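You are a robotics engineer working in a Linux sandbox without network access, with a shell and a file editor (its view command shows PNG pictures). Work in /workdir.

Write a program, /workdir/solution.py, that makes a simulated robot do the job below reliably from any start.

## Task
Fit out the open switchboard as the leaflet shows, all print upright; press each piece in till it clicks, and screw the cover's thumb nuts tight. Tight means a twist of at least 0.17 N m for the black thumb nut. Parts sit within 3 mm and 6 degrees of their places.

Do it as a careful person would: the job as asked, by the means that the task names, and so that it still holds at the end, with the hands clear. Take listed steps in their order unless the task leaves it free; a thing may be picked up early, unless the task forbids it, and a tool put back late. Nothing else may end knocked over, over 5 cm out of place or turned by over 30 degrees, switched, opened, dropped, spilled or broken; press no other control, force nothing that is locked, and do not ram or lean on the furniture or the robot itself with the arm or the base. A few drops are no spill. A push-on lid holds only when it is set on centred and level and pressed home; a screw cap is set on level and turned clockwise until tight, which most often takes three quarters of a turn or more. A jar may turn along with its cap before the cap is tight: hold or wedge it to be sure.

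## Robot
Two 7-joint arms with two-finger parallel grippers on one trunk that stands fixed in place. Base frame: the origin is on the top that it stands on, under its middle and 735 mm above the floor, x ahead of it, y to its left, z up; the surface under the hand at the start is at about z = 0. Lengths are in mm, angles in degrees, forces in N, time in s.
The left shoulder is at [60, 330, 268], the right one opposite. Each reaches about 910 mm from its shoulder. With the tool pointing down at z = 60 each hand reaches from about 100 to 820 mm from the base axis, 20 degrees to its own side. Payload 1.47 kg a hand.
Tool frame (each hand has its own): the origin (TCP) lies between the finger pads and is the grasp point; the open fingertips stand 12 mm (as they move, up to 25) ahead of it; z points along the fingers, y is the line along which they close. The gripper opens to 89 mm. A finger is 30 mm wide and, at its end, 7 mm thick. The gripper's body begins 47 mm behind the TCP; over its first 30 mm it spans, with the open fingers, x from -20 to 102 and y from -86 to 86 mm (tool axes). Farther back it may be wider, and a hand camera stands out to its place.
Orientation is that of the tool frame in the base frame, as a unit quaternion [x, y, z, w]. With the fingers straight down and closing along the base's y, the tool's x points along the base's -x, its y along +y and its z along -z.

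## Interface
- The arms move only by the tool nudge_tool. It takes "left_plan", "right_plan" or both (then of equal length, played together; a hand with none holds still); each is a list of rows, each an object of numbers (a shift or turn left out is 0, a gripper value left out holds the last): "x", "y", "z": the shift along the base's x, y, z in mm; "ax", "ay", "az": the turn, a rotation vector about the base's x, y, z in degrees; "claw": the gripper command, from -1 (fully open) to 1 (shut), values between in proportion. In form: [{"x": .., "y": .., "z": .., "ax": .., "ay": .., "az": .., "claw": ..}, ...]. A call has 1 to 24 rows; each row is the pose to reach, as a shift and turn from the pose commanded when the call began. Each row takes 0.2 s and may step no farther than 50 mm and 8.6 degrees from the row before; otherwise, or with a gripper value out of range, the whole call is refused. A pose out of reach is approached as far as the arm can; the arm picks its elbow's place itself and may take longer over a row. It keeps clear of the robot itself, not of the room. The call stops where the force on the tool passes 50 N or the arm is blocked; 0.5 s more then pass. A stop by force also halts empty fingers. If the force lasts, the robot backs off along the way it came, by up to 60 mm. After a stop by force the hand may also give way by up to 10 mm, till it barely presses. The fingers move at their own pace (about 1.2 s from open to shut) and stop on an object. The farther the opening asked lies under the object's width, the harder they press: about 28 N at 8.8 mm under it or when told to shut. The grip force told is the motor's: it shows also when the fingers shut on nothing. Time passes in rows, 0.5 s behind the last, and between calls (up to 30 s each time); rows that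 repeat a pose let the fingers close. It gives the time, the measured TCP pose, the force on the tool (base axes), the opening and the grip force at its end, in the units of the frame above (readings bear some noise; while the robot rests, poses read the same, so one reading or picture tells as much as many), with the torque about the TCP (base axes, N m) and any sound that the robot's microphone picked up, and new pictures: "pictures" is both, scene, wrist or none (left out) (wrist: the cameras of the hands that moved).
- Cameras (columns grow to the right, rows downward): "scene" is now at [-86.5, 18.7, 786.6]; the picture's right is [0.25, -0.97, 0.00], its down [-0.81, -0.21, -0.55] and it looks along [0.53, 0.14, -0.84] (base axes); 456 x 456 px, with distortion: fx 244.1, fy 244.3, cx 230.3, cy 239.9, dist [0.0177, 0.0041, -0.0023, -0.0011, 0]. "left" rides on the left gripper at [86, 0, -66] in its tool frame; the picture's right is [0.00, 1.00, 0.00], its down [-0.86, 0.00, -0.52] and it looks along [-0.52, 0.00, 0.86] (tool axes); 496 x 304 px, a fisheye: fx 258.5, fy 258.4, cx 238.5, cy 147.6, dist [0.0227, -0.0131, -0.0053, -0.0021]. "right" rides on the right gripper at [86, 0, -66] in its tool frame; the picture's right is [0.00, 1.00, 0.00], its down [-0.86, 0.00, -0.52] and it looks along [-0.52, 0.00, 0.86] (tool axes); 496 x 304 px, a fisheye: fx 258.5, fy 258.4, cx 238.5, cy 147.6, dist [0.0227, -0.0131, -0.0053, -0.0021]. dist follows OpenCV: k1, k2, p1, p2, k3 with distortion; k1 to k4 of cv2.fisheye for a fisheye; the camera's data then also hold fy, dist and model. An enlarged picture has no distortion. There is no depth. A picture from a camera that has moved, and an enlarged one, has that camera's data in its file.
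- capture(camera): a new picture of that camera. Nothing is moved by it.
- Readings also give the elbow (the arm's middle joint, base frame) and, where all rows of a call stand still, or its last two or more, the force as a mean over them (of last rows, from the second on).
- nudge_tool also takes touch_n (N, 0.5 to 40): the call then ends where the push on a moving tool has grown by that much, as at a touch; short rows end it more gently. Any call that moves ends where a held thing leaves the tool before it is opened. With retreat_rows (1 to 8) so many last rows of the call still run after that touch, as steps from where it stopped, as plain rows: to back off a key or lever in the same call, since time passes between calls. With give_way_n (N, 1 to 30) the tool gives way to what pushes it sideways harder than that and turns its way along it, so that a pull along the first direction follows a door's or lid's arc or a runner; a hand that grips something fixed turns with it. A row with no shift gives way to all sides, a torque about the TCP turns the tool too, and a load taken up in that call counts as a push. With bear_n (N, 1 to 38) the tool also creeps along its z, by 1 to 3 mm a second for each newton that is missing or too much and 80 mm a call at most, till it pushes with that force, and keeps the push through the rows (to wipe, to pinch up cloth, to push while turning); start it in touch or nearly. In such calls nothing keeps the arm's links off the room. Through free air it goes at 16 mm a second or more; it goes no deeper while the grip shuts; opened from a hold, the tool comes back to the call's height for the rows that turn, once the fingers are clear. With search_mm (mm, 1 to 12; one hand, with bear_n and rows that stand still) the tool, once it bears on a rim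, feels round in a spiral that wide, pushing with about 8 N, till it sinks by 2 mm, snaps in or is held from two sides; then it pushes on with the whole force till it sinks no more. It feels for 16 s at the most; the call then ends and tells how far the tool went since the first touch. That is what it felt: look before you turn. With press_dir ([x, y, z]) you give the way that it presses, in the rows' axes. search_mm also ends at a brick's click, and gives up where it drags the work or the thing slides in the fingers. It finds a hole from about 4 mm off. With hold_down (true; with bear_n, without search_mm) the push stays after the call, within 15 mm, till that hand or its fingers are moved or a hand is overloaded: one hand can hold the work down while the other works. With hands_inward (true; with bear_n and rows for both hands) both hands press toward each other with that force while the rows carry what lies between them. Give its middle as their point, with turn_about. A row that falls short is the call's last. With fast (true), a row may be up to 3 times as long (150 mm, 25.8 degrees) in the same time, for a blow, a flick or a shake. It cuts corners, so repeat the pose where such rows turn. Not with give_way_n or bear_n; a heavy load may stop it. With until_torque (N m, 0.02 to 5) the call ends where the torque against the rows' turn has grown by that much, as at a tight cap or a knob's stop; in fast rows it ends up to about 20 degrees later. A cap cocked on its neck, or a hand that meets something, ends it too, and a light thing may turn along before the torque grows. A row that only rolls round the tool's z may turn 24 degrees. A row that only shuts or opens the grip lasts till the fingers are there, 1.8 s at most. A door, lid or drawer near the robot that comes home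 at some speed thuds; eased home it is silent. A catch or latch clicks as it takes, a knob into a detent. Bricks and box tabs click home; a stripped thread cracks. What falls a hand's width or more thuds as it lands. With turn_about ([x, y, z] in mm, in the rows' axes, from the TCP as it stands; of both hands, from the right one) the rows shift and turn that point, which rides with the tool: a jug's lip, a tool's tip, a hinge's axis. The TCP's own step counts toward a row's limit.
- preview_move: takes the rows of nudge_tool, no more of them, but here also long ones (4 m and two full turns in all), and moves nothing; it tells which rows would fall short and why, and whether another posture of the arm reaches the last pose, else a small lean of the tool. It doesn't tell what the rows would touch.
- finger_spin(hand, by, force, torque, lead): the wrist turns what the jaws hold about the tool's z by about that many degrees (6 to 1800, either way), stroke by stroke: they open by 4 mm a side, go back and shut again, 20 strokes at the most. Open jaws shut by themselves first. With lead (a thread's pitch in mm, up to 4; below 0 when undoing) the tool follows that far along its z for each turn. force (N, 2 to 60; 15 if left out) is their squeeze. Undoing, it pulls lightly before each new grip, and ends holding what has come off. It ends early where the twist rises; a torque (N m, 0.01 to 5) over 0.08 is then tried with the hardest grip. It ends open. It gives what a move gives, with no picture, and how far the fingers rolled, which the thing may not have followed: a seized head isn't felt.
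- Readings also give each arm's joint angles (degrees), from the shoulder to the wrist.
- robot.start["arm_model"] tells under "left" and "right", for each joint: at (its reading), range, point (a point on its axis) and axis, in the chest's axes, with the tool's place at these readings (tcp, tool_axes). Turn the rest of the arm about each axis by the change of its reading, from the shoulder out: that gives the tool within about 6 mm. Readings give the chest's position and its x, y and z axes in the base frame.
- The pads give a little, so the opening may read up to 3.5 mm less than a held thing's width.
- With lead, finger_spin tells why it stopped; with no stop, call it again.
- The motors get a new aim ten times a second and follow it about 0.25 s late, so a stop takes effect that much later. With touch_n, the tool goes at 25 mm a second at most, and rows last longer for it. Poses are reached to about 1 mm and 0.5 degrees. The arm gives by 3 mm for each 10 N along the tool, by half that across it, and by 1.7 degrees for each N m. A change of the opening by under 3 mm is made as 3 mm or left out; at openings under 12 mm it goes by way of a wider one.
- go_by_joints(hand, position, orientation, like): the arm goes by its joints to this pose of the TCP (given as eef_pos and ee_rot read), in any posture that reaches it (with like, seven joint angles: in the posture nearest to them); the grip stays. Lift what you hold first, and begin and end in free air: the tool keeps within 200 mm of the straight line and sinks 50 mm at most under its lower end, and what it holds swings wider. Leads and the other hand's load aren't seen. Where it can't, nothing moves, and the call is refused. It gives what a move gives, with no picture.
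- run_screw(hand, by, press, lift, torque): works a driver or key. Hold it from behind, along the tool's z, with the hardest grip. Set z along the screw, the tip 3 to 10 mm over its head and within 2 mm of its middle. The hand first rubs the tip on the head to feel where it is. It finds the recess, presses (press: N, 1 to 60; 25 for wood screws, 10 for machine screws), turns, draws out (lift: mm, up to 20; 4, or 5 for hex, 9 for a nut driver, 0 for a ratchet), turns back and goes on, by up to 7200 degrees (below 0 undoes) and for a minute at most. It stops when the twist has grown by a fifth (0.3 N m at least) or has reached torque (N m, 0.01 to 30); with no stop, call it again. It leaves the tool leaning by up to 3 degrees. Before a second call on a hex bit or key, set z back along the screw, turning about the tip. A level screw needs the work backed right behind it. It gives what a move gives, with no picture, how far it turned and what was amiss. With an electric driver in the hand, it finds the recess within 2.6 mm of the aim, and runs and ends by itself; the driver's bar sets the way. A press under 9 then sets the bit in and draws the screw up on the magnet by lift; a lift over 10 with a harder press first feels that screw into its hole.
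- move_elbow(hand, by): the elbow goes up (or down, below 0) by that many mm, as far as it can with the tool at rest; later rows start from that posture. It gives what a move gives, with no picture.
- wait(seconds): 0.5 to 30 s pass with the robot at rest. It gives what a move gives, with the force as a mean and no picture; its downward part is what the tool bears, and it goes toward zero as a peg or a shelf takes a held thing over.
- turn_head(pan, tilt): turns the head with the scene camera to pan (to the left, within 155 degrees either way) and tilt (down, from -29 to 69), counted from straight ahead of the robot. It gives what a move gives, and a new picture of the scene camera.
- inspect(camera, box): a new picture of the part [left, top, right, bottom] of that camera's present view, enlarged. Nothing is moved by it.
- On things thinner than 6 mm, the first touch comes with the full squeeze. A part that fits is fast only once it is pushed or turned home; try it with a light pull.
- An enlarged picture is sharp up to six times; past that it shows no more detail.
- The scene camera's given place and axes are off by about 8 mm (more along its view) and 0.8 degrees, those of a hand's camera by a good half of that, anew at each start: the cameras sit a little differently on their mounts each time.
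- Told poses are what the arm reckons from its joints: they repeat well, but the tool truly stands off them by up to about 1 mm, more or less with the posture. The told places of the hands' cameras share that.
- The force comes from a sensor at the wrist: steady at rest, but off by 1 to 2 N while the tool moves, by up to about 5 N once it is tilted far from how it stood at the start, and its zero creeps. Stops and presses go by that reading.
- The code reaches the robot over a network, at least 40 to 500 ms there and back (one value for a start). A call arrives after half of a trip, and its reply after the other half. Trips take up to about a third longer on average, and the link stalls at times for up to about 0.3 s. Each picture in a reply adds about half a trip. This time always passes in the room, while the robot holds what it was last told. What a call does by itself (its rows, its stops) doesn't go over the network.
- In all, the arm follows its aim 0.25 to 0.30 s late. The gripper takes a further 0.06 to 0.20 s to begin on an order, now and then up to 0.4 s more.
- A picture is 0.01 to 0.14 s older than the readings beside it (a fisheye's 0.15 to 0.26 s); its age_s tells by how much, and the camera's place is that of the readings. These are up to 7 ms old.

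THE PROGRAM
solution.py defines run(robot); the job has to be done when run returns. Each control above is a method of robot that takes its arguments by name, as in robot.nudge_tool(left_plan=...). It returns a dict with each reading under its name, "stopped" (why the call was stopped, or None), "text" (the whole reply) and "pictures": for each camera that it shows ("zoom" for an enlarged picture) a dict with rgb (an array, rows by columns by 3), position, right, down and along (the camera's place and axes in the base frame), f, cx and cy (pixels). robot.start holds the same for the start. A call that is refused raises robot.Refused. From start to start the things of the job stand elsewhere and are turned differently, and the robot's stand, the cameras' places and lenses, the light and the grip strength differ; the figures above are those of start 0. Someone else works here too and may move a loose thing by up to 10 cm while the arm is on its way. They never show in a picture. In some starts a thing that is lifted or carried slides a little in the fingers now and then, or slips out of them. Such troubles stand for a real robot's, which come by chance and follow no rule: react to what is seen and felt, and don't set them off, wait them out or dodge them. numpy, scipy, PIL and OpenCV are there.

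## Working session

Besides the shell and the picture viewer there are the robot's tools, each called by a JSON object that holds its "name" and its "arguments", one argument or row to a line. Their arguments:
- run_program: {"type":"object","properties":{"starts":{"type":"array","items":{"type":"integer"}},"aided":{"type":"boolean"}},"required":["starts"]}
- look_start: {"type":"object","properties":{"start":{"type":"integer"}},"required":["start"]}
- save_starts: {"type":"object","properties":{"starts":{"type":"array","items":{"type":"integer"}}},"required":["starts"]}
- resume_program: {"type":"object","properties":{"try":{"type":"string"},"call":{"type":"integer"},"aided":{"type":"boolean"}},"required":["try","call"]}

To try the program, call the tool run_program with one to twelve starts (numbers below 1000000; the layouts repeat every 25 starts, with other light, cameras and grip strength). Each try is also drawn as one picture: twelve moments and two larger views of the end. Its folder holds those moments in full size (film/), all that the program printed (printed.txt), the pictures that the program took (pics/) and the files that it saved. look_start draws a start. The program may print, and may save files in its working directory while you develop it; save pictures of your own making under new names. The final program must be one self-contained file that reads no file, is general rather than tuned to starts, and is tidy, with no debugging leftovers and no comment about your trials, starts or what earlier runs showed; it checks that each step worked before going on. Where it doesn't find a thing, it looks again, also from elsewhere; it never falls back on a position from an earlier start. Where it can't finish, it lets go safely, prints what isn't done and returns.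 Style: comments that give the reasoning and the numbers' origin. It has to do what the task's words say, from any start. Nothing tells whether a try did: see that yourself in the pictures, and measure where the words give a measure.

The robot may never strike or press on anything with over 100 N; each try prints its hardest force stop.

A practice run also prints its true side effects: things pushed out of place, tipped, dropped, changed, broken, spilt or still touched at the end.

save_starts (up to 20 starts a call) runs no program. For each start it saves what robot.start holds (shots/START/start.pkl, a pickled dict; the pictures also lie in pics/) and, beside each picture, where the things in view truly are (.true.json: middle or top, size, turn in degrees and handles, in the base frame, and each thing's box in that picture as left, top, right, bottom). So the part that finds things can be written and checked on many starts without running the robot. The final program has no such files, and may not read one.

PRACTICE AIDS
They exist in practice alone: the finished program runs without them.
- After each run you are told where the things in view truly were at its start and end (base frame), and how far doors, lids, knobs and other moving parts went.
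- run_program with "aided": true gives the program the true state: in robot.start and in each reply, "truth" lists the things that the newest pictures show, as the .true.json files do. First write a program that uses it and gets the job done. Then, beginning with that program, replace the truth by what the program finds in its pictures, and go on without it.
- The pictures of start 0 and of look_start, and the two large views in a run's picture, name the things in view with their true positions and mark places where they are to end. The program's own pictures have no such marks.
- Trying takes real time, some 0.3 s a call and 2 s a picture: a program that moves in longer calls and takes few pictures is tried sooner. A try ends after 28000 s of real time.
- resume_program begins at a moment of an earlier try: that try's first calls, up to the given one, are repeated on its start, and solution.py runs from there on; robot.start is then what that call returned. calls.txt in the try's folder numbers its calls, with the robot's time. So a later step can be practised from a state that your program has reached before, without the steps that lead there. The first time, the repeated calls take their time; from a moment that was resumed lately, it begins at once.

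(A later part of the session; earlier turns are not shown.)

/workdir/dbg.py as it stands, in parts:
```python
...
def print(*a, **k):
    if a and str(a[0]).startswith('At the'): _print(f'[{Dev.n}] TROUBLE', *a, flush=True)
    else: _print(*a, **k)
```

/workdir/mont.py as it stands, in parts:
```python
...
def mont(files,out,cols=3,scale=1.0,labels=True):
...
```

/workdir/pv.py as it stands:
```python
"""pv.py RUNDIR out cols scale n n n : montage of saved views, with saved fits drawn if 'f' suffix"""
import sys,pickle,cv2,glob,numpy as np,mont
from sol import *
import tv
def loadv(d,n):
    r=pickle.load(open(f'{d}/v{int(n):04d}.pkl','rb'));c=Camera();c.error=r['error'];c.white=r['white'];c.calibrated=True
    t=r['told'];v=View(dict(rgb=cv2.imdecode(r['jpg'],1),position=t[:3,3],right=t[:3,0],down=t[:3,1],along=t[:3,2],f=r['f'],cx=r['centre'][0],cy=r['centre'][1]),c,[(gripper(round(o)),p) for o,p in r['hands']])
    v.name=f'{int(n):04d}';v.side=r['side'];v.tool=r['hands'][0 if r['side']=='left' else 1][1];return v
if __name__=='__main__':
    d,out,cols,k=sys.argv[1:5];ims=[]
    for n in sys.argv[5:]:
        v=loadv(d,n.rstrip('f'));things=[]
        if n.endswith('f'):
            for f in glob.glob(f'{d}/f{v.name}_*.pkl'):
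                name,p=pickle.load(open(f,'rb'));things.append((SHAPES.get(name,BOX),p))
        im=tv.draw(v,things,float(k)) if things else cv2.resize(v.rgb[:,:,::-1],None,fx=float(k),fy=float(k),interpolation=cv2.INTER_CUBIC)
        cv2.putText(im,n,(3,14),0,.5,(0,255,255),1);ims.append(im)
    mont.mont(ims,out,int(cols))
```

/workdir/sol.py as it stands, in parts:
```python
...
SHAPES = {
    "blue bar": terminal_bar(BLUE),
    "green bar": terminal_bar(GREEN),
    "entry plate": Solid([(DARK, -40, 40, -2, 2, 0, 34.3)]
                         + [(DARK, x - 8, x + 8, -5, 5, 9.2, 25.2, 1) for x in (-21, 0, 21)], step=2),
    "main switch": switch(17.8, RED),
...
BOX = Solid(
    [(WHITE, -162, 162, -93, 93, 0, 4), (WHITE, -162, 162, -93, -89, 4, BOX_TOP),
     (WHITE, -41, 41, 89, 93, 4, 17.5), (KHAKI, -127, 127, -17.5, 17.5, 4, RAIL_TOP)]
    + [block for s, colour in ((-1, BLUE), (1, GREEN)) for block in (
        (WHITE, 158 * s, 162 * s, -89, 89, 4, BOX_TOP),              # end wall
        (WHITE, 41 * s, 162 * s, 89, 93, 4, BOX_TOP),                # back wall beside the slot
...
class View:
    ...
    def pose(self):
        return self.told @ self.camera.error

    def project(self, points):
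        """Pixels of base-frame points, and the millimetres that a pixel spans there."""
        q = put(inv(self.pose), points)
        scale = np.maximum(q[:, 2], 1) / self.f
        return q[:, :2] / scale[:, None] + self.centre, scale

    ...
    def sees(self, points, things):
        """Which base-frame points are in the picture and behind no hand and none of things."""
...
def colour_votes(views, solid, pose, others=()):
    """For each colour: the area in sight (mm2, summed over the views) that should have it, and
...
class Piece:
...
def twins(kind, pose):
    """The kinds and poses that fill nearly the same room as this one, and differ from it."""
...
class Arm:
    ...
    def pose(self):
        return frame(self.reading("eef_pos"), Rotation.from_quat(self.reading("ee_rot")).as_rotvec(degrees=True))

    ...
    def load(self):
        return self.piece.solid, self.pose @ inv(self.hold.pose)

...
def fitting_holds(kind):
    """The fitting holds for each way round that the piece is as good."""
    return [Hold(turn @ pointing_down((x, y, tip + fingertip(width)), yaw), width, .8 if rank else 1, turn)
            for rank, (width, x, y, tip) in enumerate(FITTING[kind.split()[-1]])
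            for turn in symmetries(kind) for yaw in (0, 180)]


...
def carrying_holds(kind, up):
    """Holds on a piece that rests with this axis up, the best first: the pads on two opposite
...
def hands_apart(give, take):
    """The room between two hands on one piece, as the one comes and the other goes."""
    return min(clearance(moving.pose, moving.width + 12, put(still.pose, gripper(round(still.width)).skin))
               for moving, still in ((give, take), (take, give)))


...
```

```bash
cd /workdir && cat > t20.py <<'E'
"""t20.py RUN kind n... : per-view evidence for the twins of a piece (from first state file)"""
import sys,pickle,glob,numpy as np,cv2,mont,tv
from sol import *
from pv import loadv
np.set_printoptions(precision=2,suppress=True,linewidth=200)
d,kind=sys.argv[1:3]
st=pickle.load(open(sorted(glob.glob(d+'/s0*.pkl'))[0],'rb'))
loose=[Piece(*t[:3]) for t in st['loose']]
p=next(q for q in loose if q.kind==kind)
others=[(BOX,st['box'])]+[q.body for q in loose if q is not p]
ims=[]
for f in sorted(glob.glob(d+'/v0*.pkl')):
    n=int(f[-8:-4])
    if n>st['n'] and str(n) not in sys.argv[3:]: continue
    v=loadv(d,n)
    cam=st['cams'][0 if v.side=='left' else 1]; v.camera.error=cam['error']; v.camera.white=cam['white']
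    if not v.sees(np.array([p.centre+Z*20]),[]).any(): continue
    out=[]
    for k,t in twins(kind,p.pose):
        due,met=colour_votes([v],SHAPES[k],t,others); out.append((due[ORANGE].round(),met[ORANGE].round()))
    print(n,v.side,out)
    c=v.project([p.centre])[0][0].astype(int); r=int(70/v.project([p.centre])[1][0])
    im=cv2.getRectSubPix(v.rgb[:,:,::-1].copy(),(2*r,2*r),tuple(map(float,c))); im=cv2.resize(im,(250,250),interpolation=cv2.INTER_CUBIC); cv2.putText(im,str(n),(3,14),0,.5,(0,255,255),1); ims.append(im)
mont.mont(ims,'v/a.png',4)
E
python3 t20.py runs/024_start8 "surge base" 162 170 176
```

```text
17 left [(np.float64(78.0), np.float64(67.0)), (np.float64(0.0), np.float64(0.0))]
21 right [(np.float64(0.0), np.float64(0.0)), (np.float64(0.0), np.float64(0.0))]
```

View /workdir/v/a.png

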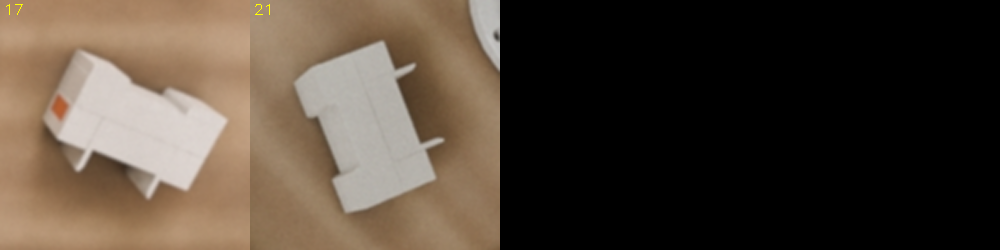

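```bash
cd /workdir && sed -i 's/out.append((due\[ORANGE\].round(),met\[ORANGE\].round()))/out.append((int(due[ORANGE]),int(met[ORANGE])))/' t20.py && for s in 0 2 7; do python3 t20.py runs/024_start$s "surge base"; cp v/a.png v/a$s.png; done; python3 -c "
import cv2,numpy as np
cv2.imwrite('v/a.png',np.vstack([cv2.imread(f'v/a{s}.png') for s in (0,2,7)]))"; ls v/leaf*
```

```text
4 left [(56, 31), (0, 0)]
15 left [(112, 112), (0, 0)]
17 left [(53, 40), (0, 0)]
19 right [(86, 80), (0, 0)]
21 right [(0, 0), (0, 0)]
17 left [(86, 86), (0, 0)]
19 right [(0, 0), (0, 0)]
21 right [(0, 0), (0, 0)]
4 left [(168, 159), (0, 0)]
17 left [(0, 0), (0, 0)]
21 right [(0, 0), (52, 45)]
v/leaf0.png
```

View /workdir/v/a.png

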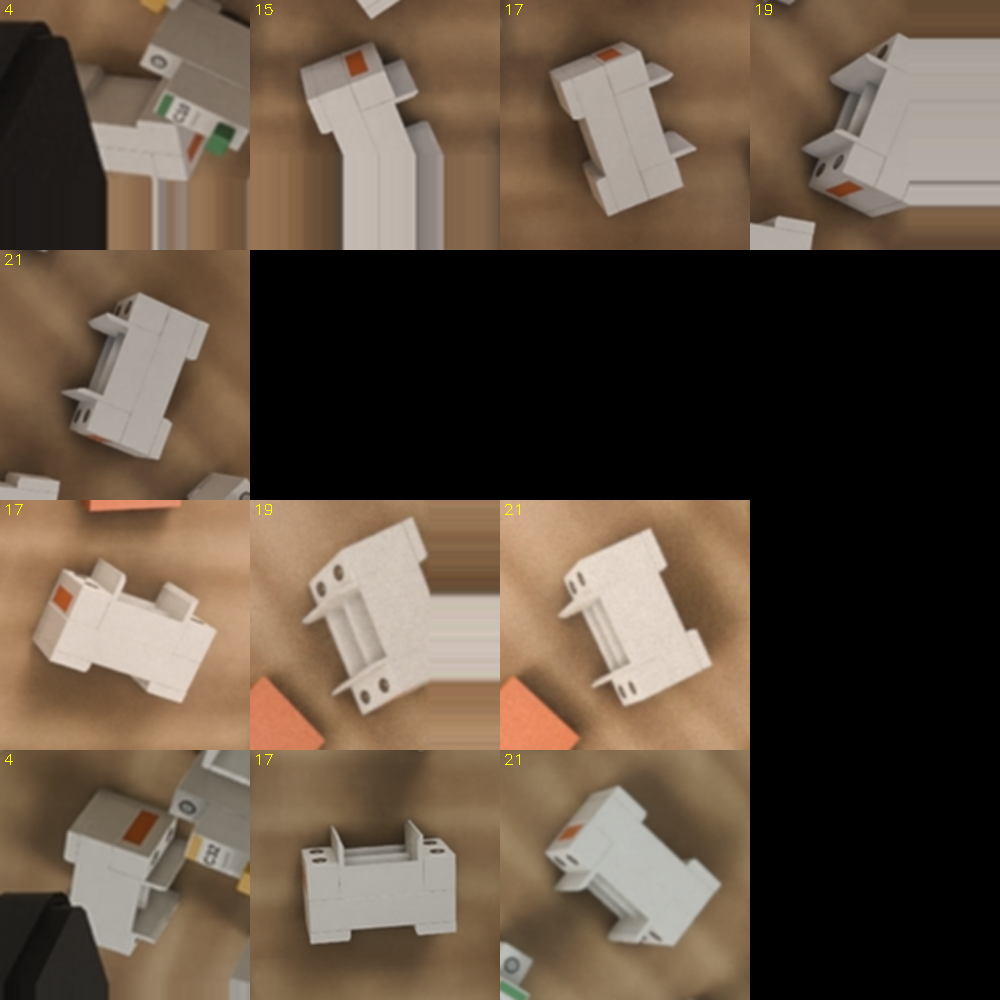

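View /workdir/v/leaf0.png

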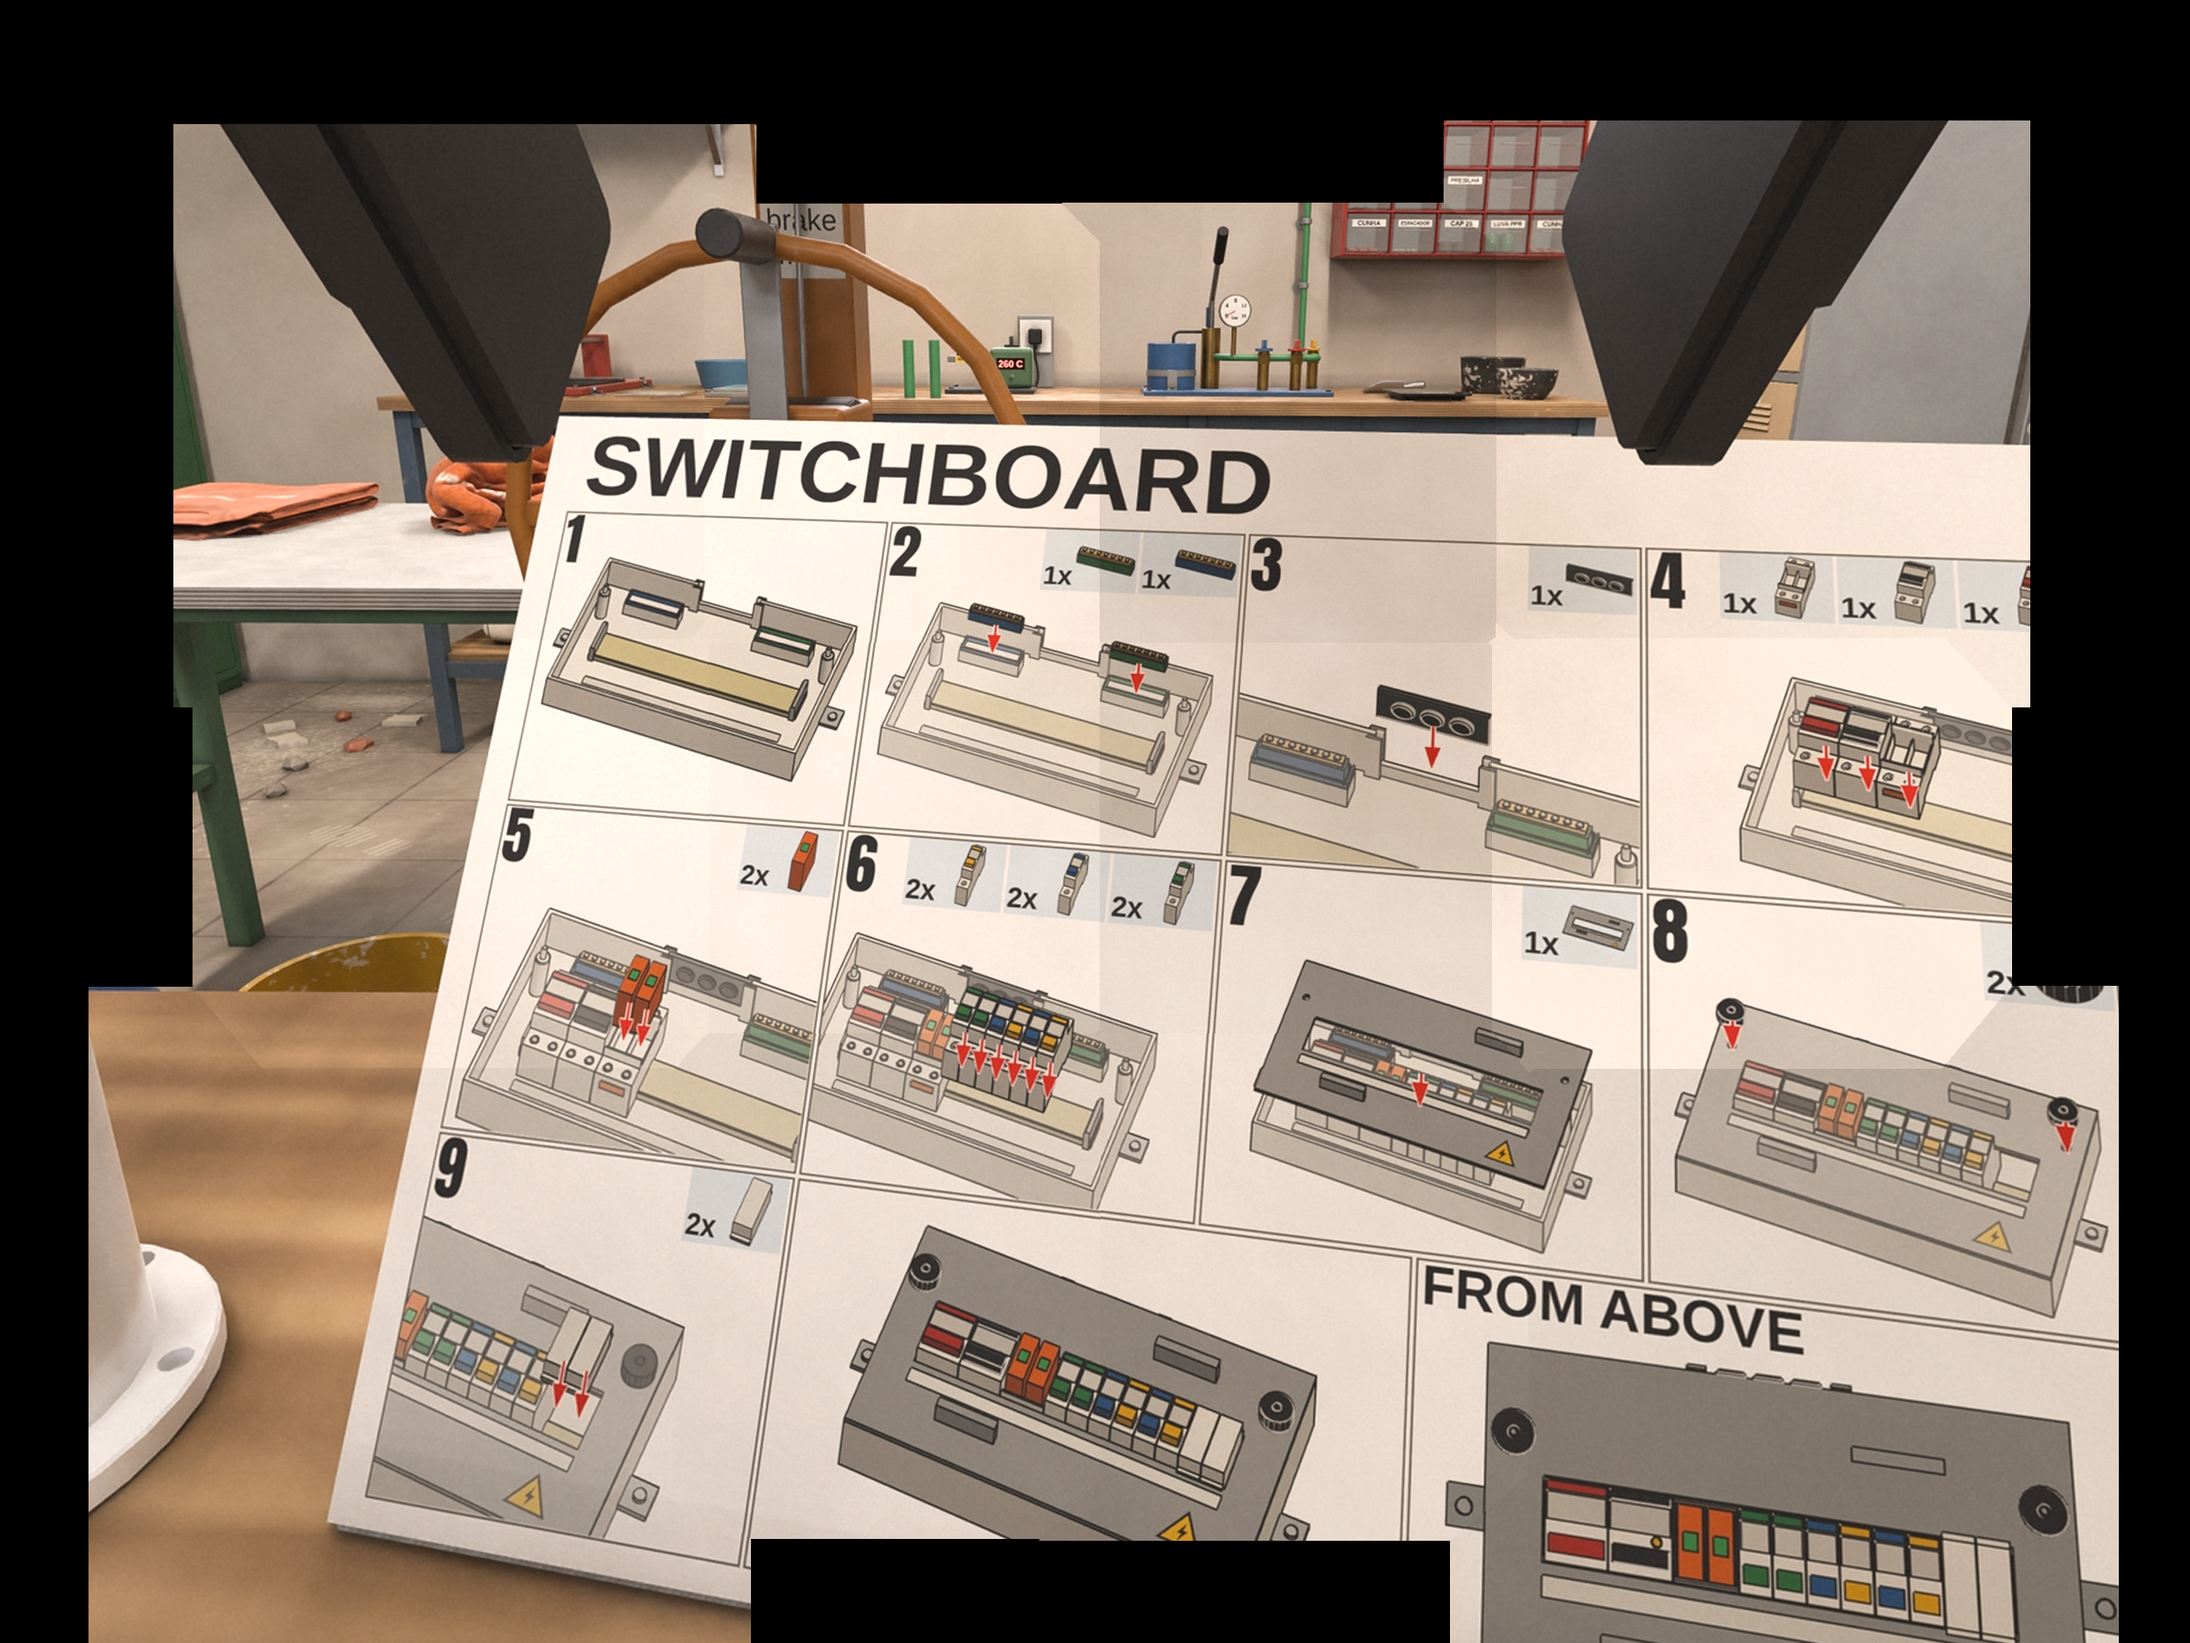

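```bash
cd /workdir && cat > sh.sh <<'E'
#!/bin/bash
# short log: sh.sh RUNDIR from to
f=$1/log.txt; [ -f $f ] || f=$1/printed.txt
sed -e 's/{"left joints allow[^]]*\]}\?//; s/{"right joints allow[^]]*\]}\?//; s/stopped in row [0-9]* ([a-z]* hand)://; s/; the commanded pose is now the measured one//; s/the left tool went since the first touch/went/; s/nudge_ //; s/{.stops so far[^}]*}//; s/{.touch_n.: \([0-9]*\)}/T\1/; s/it sank and bears again, or is held from two sides/SANK/;s/the twist at the wrist rose to the torque asked for/TW/' $f | awk -v a=${2:-0} -v b=${3:-99999} '{ if (match($0,/^\[[0-9]+\]/)) n=substr($0,2,RLENGTH-2)+0; if (n>=a && n<=b) print }' | sed -e 's/  */ /g' | cut -c1-${4:-200}
E
for x in "0 67 70" "0 349 352" "0 572 575" "2 395 398" "2 628 632" "7 309 312" "7 519 522" "7 762 765"; do set -- $x; echo "== $1"; ./sh.sh runs/024_start$1 $2 $3 130 | grep -v miss; done; for x in "0 163 171" "7 180 188"; do set -- $x; echo "== $1"; ./sh.sh runs/024_start$1 $2 $3 130; done
```

```text
== 0
[67] t133 r T8 [543.2 208.7 26. ] [ -88.3 -136.3 26. ] F [-0.1, 0.6, -1.0] o 69.9 g 0.0 
[68] t135 r {'open': 0.0} [543.4 208.4 26.4] [ -88.4 -136.7 26.4] F [0.0, 0.4, -0.5] o 64.0 g 27.4 
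[69] t137 r [543.2 208.2 125.3] [ -88.7 -136.7 125.3] F [-0.2, 0.8, -1.2] o 64.0 g 27.1 
[69] HANDOVER
[70] t138 go_by_ r [510.3 207.6 142.7] [-112.3 -113.8 142.7] F [-0.9, 2.4, -0.2] o 28.3 g 1.1 stopped (right hand): the held thing
[70] TROUBLE At the green bar: the green bar has left the fingers.
== 0
[349] sight cartridge 0.94 col 0.97 tool on piece [-1.2 -0.1 -0. ] [0. 0.5 0. ]
[349] TROUBLE At the cartridge: the cartridge sits badly in the fingers.
[350] t767 l [496.4 355.1 162.5] [-17.6 0.2 162.5] F [0.1, 0.2, -0.7] o 38.4 g 27.0 
[350] PUTDOWN
[351] sight cartridge 0.91 col 0.97 tool on piece [-1.2 0.2 -0. ] [0. 0.4 0.1]
[352] t769 go_by_ l [408.4 33.6 159.5] [-307.5 -164.4 159.5] F [-1.0, -1.9, -0.1] o 0.4 g 0.8 stopped (left hand): the held thing 
[352] TROUBLE At the cartridge: the cartridge has left the fingers.
== 0
[572] t1223 l T8 [547.6 67.1 32.6] [-185.5 -239.4 32.6] F [0.4, 0.1, 0.0] o 38.4 g 0.0 
[573] t1224 l {'open': 0.0} [547.5 67.2 33.6] [-185.5 -239.2 33.6] F [0.2, 0.3, -0.1] o 23.9 g 27.3 
[574] t1226 l [547.1 67.4 132.5] [-185.7 -238.8 132.5] F [-0.4, 0.1, -0.6] o 23.9 g 27.6 
[574] INSERT nut real 2645 cpu 49
[575] t1229 go_by_ l [488.8 188.2 153. ] [-141.2 -112.2 153. ] F [0.6, 1.0, -0.5] o 0.0 g 22.8 stopped (left hand): the held thing
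[575] TROUBLE At the nut: the nut has left the fingers.
== 2
[396] t894 l T8 [461.9 52.1 68.3] [-256.7 -189.4 68.3] F [0.0, 0.3, -0.3] o 58.3 g 0.2 
[397] t896 l {'open': 0.0} [462. 52. 68.6] [-256.7 -189.5 68.6] F [-0.2, 0.3, -0.2] o 44.9 g 27.4 
[398] t898 l [463. 51.8 169.3] [-256.1 -190.4 169.3] F [-0.1, 0.5, -0.1] o 13.9 g 1.5 the held thing left the tool 
[398] TROUBLE At the green breaker: the green breaker has left the fingers.
== 2
[628] t1712 l T8 [626.8 154.6 27.2] [ -67.7 -233.6 27.2] F [0.4, 0.3, 0.4] o 36.7 g 0.1 
[629] t1713 l {'open': 0.0} [626.8 154.5 27.4] [ -67.7 -233.7 27.4] F [0.3, 0.4, 0.5] o 22.8 g 27.8 
[630] t1715 l [626.5 155.1 125.8] [ -67.5 -233.1 125.8] F [0.3, 0.4, 0.0] o 22.8 g 27.7 
[630] PUTDOWN
[631] sight blank 0.72 col 0.92 tool on piece [ 0.2 -0.2 1. ] [-0.1 1.1 0.2]
[632] t1718 go_by_ l [535.9 104.5 138.9] [-167.3 -204.7 138.9] F [-0.1, -0.6, 0.6] o 0.0 g 22.8 stopped (left hand): the held thin
[632] TROUBLE At the blank: the blank has left the fingers.
== 7
[309] t684 r T8 [313.8 47.1 25.1] [-364.9 -89.5 25.1] F [-0.3, -0.5, 0.1] o 64.0 g 0.0 
[310] t686 r {'open': 0.0} [313.6 47. 24.7] [-365.1 -89.4 24.7] F [0.2, -0.4, 0.4] o 49.9 g 27.2 
[311] t688 r [313.6 47.8 125.4] [-364.5 -88.8 125.4] F [0.6, 0.0, 0.0] o 49.9 g 27.4 
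[311] HANDOVER
[312] t693 go_by_ r [357.2 69.7 139.1] [-318.2 -104. 139.1] F [0.0, -0.4, -0.1] o 18.0 g 1.1 stopped (right hand): the held thing 
[312] TROUBLE At the cartridge: the cartridge has left the fingers.
== 7
[520] t1155 l T8 [403.8 157.1 69.9] [-223.5 -74.8 69.9] F [0.1, 0.2, 0.6] o 59.2 g 0.0 
[521] t1157 l {'open': 0.0} [403.7 157.1 70. ] [-223.6 -74.8 70. ] F [0.2, 0.1, 0.8] o 44.9 g 27.8 
[522] t1159 l [403.6 157. 169.7] [-223.7 -74.8 169.7] F [0.1, 0.1, 0.6] o 29.9 g 1.6 the held thing left the tool 
[522] TROUBLE At the blue breaker: the blue breaker has left the fingers.
== 7
[762] t1864 l [373.3 296.1 140.6] [-147.2 45.3 140.6] F [-0.1, -0.2, 0.8] o 23.1 g 27.9 
[762] PUTDOWN
[763] sight nut 0.83 col 0.92 tool on piece [ 0.7 0.9 -0.3] [-0.1 0.5 0. ]
[764] t1867 go_by_ l [359.2 85.9 133.5] [-305.3 -93.9 133.5] F [-0.5, -0.1, 0.8] o 23.1 g 27.9 
[765] t1871 l T4 [359.2 84.9 41.3] [-306. -94.6 41.3] F [-0.4, 0.5, 3.7] o 0.0 g 12.2 the held thing left the tool 
[765] TROUBLE At the nut: the nut has left the fingers.
== 0
[164] t328 r T8 [ 302.3 -112.1 37.6] [-485.6 -192.1 37.6] F [0.3, -0.2, 0.4] o 88.7 g 0.1 
[164] miss [ 0. -0.1 0.4] [-0. -0.1 0.3]
[165] t330 r {'open': 0.0} [ 302.2 -112.1 37.9] [-485.7 -192. 37.9] F [0.4, 0.2, 0.3] o 80.0 g 27.0 
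[166] t331 r [ 302.1 -112.5 137.5] [-486. -192.2 137.5] F [0.0, -0.1, -1.6] o 80.0 g 27.4 
[166] HANDOVER
[167] t334 go_by_ r [359.3 74.4 152.8] [-313.2 -100.8 152.8] F [-0.4, 1.3, -3.6] o 80.0 g 27.3 
[168] t338 go_by_ l [360.1 173.4 225. ] [-242.6 -31.5 225. ] F [-0.2, 0.1, 0.0] o 53.6 g 0.0 
[169] t340 l {'open': 56.8} [360.1 173.4 224.9] [-242.6 -31.5 224.9] F [-0.1, 0.1, -0.1] o 56.4 g 0.1 
[170] sight leakage switch 0.88 col 0.87 tool on piece [ 2.2 -0.1 -3.3] [-0.2 1.7 0.1]
[170] TROUBLE At the leakage switch: the leakage switch has slid in the fingers.
[170] PUTDOWN
[171] sight leakage switch 0.89 col 0.92 tool on piece [ 4. 0.1 -4.7] [-0.3 1.5 -0.1]
== 7
[181] t377 r T8 [372.3 73. 36.9] [-305.1 -112.3 36.9] F [0.0, -0.6, 0.2] o 88.9 g 0.0 
[181] miss [ 0.1 0.4 -0.3] [ 0. -0.1 -0. ]
[182] t379 r {'open': 0.0} [372.3 73.1 37.3] [-305.1 -112.2 37.3] F [0.0, -0.2, 0.2] o 80.1 g 27.6 
[183] t381 r [372.5 72.3 137. ] [-305.5 -112.9 137. ] F [-0.2, -0.4, -2.0] o 80.1 g 27.2 
[183] HANDOVER
[184] t385 go_by_ r [360.1 74.9 152.4] [-312.4 -102.4 152.4] F [-0.1, -0.6, -2.3] o 80.1 g 28.0 
[185] t390 go_by_ l [360.2 173.8 225.4] [-242.7 -32.3 225.4] F [-1.2, 0.5, 1.4] o 53.7 g 0.1 
[186] t391 l {'open': 56.8} [360.2 173.8 225.3] [-242.7 -32.3 225.3] F [-1.2, 0.5, 1.4] o 56.3 g 0.1 
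[187] sight leakage switch 0.88 col 0.78 tool on piece [ 1.9 -0.3 0.6] [0.1 0.1 0.2]
[187] TROUBLE At the leakage switch: the leakage switch has slid in the fingers.
[187] PUTDOWN
[188] sight leakage switch 0.85 col 0.82 tool on piece [ 1.2 -1.4 -0.8] [-0.3 0.6 -0.1]
```

```bash
cd /workdir && cat > t21.py <<'E'
from sol import *
np.set_printoptions(precision=1,suppress=True,linewidth=200)
for kind,up in (("main switch",(1,0,0)),("surge base",(1,0,0)),("cartridge",(1,0,0)),("blue bar",(0,1,0)),("blank",(1,0,0)),("blue breaker",(1,0,0)),("entry plate",(0,1,0))):
    print(kind)
    n=0
    for g in carrying_holds(kind,up):
        rooms=[(round(float(hands_apart(g,t)),1),t.merit) for t in fitting_holds(kind) if t.pose[:3,2]@g.pose[:3,2]<.5]
        if rooms and max(rooms)[0]>2:
            n+=1
            if n<7: print('  ',f'{g.merit:.2f}',g.width,g.pose[:3,3],g.pose[:3,2],g.pose[:3,0],sorted(rooms)[::-1][:3])
    print('  ',n,'of',len(carrying_holds(kind,up)))
E
python3 t21.py; cat t14.py t6b.py
```

```text
main switch
   0.86 80.0 [19.4  0.  37.2] [-1.  0.  0.] [0. 0. 1.] [(2.3, 1), (-14.0, 1)]
   0.86 80.0 [19.4  0.  37.2] [-1.  0.  0.] [ 0. -0. -1.] [(2.3, 1), (2.3, 1)]
   0.86 80.0 [ 5.4  0.  37.2] [-1.  0.  0.] [0. 0. 1.] [(2.3, 1), (-14.0, 1)]
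   0.86 80.0 [ 5.4  0.  37.2] [-1.  0.  0.] [ 0. -0. -1.] [(2.3, 1), (2.3, 1)]
   0.86 80.0 [-0.6  0.  37.2] [-1.  0.  0.] [0. 0. 1.] [(2.3, 1), (-14.0, 1)]
   0.86 80.0 [-0.6  0.  37.2] [-1.  0.  0.] [ 0. -0. -1.] [(2.3, 1), (2.3, 1)]
   87 of 192
surge base
   0.96 80.0 [19.4  0.  28. ] [-1.  0.  0.] [0. 0. 1.] [(6.4, 1), (-5.0, 1)]
   0.96 80.0 [19.4 -0.  28. ] [-1.  0.  0.] [ 0. -0. -1.] [(6.4, 1), (6.4, 1)]
   0.96 80.0 [-0.6  0.  28. ] [-1.  0.  0.] [0. 0. 1.] [(6.4, 1), (-5.0, 1)]
   0.96 80.0 [-0.6 -0.  28. ] [-1.  0.  0.] [ 0. -0. -1.] [(6.4, 1), (6.4, 1)]
   0.96 80.0 [ 5.4  0.  28. ] [-1.  0.  0.] [0. 0. 1.] [(6.4, 1), (-5.0, 1)]
   0.96 80.0 [ 5.4 -0.  28. ] [-1.  0.  0.] [ 0. -0. -1.] [(6.4, 1), (6.4, 1)]
   113 of 236
cartridge
   1.00 49.8 [17.9 -0.  24.9] [-1.  0.  0.] [ 0. -1.  0.] [(4.5, 1), (4.5, 1), (4.5, 1)]
   1.00 49.8 [17.9 -0.  24.9] [-1.  0.  0.] [ 0.  1. -0.] [(4.5, 1), (4.5, 1), (4.5, 1)]
   0.63 38.8 [19.3  0.  16.9] [-1.  0.  0.] [0. 0. 1.] [(4.1, 1), (4.1, 1), (-2.7, 1)]
   0.63 38.8 [19.3  0.  16.9] [-1.  0.  0.] [ 0. -0. -1.] [(4.1, 1), (4.1, 1), (4.1, 1)]
   0.18 38.8 [19.3  0.   8.9] [-1.  0.  0.] [0. 0. 1.] [(12.1, 1), (12.1, 1), (5.3, 1)]
   0.18 38.8 [19.3 -0.   8.9] [-1.  0.  0.] [ 0. -0. -1.] [(12.1, 1), (12.1, 1), (12.1, 1)]
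   33 of 124
blue bar
   0.35 64.0 [-0.  16.4 10.6] [ 0. -1.  0.] [ 0.  0. -1.] [(17.0, 1), (17.0, 1), (17.0, 1)]
   0.35 64.0 [-0.  16.4 10.6] [ 0. -1.  0.] [-0.  0.  1.] [(17.0, 1), (17.0, 1), (17.0, 1)]
   0.27 64.0 [ 0.  16.4  2.6] [ 0. -1.  0.] [ 0.  0. -1.] [(17.0, 1), (17.0, 1), (17.0, 1)]
   0.27 64.0 [ 0.  16.4  2.6] [ 0. -1.  0.] [-0.  0.  1.] [(17.0, 1), (17.0, 1), (17.0, 1)]
   0.25 64.0 [-0.  16.4 18.6] [ 0. -1.  0.] [ 0.  0. -1.] [(17.0, 1), (17.0, 1), (17.0, 1)]
   0.25 64.0 [-0.  16.4 18.6] [ 0. -1.  0.] [-0.  0.  1.] [(17.0, 1), (17.0, 1), (17.0, 1)]
   16 of 22
blank
   1.00 23.0 [18.5  0.  11.5] [-1.  0.  0.] [ 0. -1.  0.] [(7.5, 1), (7.5, 1), (7.5, 1)]
   1.00 23.0 [19.5  0.  11.5] [-1.  0.  0.] [ 0. -1.  0.] [(7.5, 1), (7.5, 1), (7.5, 1)]
   1.00 23.0 [18.5  0.  11.5] [-1.  0.  0.] [ 0.  1. -0.] [(7.5, 1), (7.5, 1), (7.5, 1)]
   1.00 23.0 [19.5  0.  11.5] [-1.  0.  0.] [ 0.  1. -0.] [(7.5, 1), (7.5, 1), (7.5, 1)]
   0.43 23.0 [22.3 -9.4 11.5] [-0.9  0.4 -0. ] [-0.4 -0.9  0. ] [(3.1, 1), (3.1, 1), (-2.0, 1)]
   0.43 23.0 [22.3  9.4 11.5] [-0.9 -0.4  0. ] [ 0.4 -0.9  0. ] [(3.1, 1), (3.1, 1), (-2.0, 1)]
   28 of 144
blue breaker
   0.86 80.0 [ 8.4  0.  37.2] [-1.  0.  0.] [0. 0. 1.] [(2.3, 1), (-14.0, 1)]
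   0.86 80.0 [10.4  0.  37.2] [-1.  0.  0.] [0. 0. 1.] [(2.3, 1), (-14.0, 1)]
   0.86 80.0 [ 8.4  0.  37.2] [-1.  0.  0.] [ 0. -0. -1.] [(2.3, 1), (2.3, 1)]
   0.86 80.0 [10.4  0.  37.2] [-1.  0.  0.] [ 0. -0. -1.] [(2.3, 1), (2.3, 1)]
   0.61 80.0 [ 8.4  0.  29.2] [-1.  0.  0.] [0. 0. 1.] [(5.6, 1), (-6.3, 1)]
   0.61 80.0 [10.4  0.  29.2] [-1.  0.  0.] [0. 0. 1.] [(5.6, 1), (-6.3, 1)]
   53 of 122
entry plate
   0.41 80.0 [-0.  12.2 17.1] [ 0. -1.  0.] [ 0.  0. -1.] [(20.0, 1), (20.0, 1), (20.0, 1)]
   0.41 80.0 [-0.  12.2 17.1] [ 0. -1.  0.] [-0.  0.  1.] [(20.0, 1), (20.0, 1), (20.0, 1)]
   0.06 80.0 [-0.  12.2 25.1] [ 0. -1.  0.] [ 0.  0. -1.] [(20.0, 0.8), (20.0, 0.8), (20.0, 0.8)]
   0.06 80.0 [-0.  12.2 25.1] [ 0. -1.  0.] [-0.  0.  1.] [(20.0, 1), (20.0, 1), (20.0, 1)]
   0.06 80.0 [-0.  12.2  9.1] [ 0. -1.  0.] [ 0.  0. -1.] [(20.0, 1), (20.0, 1), (20.0, 1)]
   0.06 80.0 [-0.  12.2  9.1] [ 0. -1.  0.] [-0.  0.  1.] [(20.0, 0.8), (20.0, 0.8), (20.0, 0.8)]
   14 of 24
from tv import *
class R: pass
for s in map(int,sys.argv[1:]):
    rb=R(); rb.start=pickle.load(open(f'shots/{s}/start.pkl','rb'))
    job=Job(rb); b=job.bench; pl=job.planner
    V,c,b.box=loadcal(f'runs/012_start{s}' if s<12 else 'runs/011_start19')
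    b.loose=[Piece(k,p) for k,p in pickle.load(open(f'v/found{s}.pkl','rb'))]
    b.map_out(V);out=[];T=time.time()
    for step in STEPS:
      kind=step[0]
      for _ in range(5):
        t=time.time()
        ps=[p for p in b.loose if p.kind==kind]
        try:
            g=pl.next_grasp(ps);p=g.piece;b.loose.remove(p)
            if p in ps and (g.hold.turn is not None or g.arm.side=='right' and pl.handover(p,g.hold)):
                if g.score<.9 or time.time()-t>3: out.append(f'{kind} {g.arm.side[0]} s{g.score:.1f} {time.time()-t:.0f}s')
                break
            g.arm.piece,g.arm.hold=p,g.hold
            try: f=pl.free_place(g.arm)
            finally: g.arm.piece=None
            out.append(f'MOVE {p.kind}{"" if p in ps else " for "+kind} {g.arm.side[0]} s{g.score:.1f} {p.centre[:2].round()}->{f[:2,3].round()} {time.time()-t:.0f}s')
            p.pose=f;b.loose.append(p)
        except Trouble as e:
            out.append(f'TROUBLE {e} {ps[0].centre.round()}')
            if ps[0] in b.loose: b.loose.remove(ps[0])
            break
      b.fitted.append(step)
    print('==',s,f'{time.time()-T:.0f}s','; '.join(out),flush=True)
from tv import *
class R: pass
for s in map(int,sys.argv[1:]):
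    rb=R(); rb.start=pickle.load(open(f'shots/{s}/start.pkl','rb'))
    job=Job(rb); b=job.bench
    V,c,b.box=loadcal(f'runs/012_start{s}' if s<12 else 'runs/011_start19')
    t=time.time();b.search(V,BENCH_MIDDLE,BENCH_RADIUS,False)
    print(s,f'{time.time()-t:.0f}s missing',b.missing(),'false',[(p.kind,p.centre.round()) for p in b.loose if p.kind not in('nut','blank') and not isTrue(s,p.kind,p.pose)],flush=True)
    pickle.dump([(p.kind,p.pose) for p in b.loose],open(f'v/found{s}.pkl','wb'))
```

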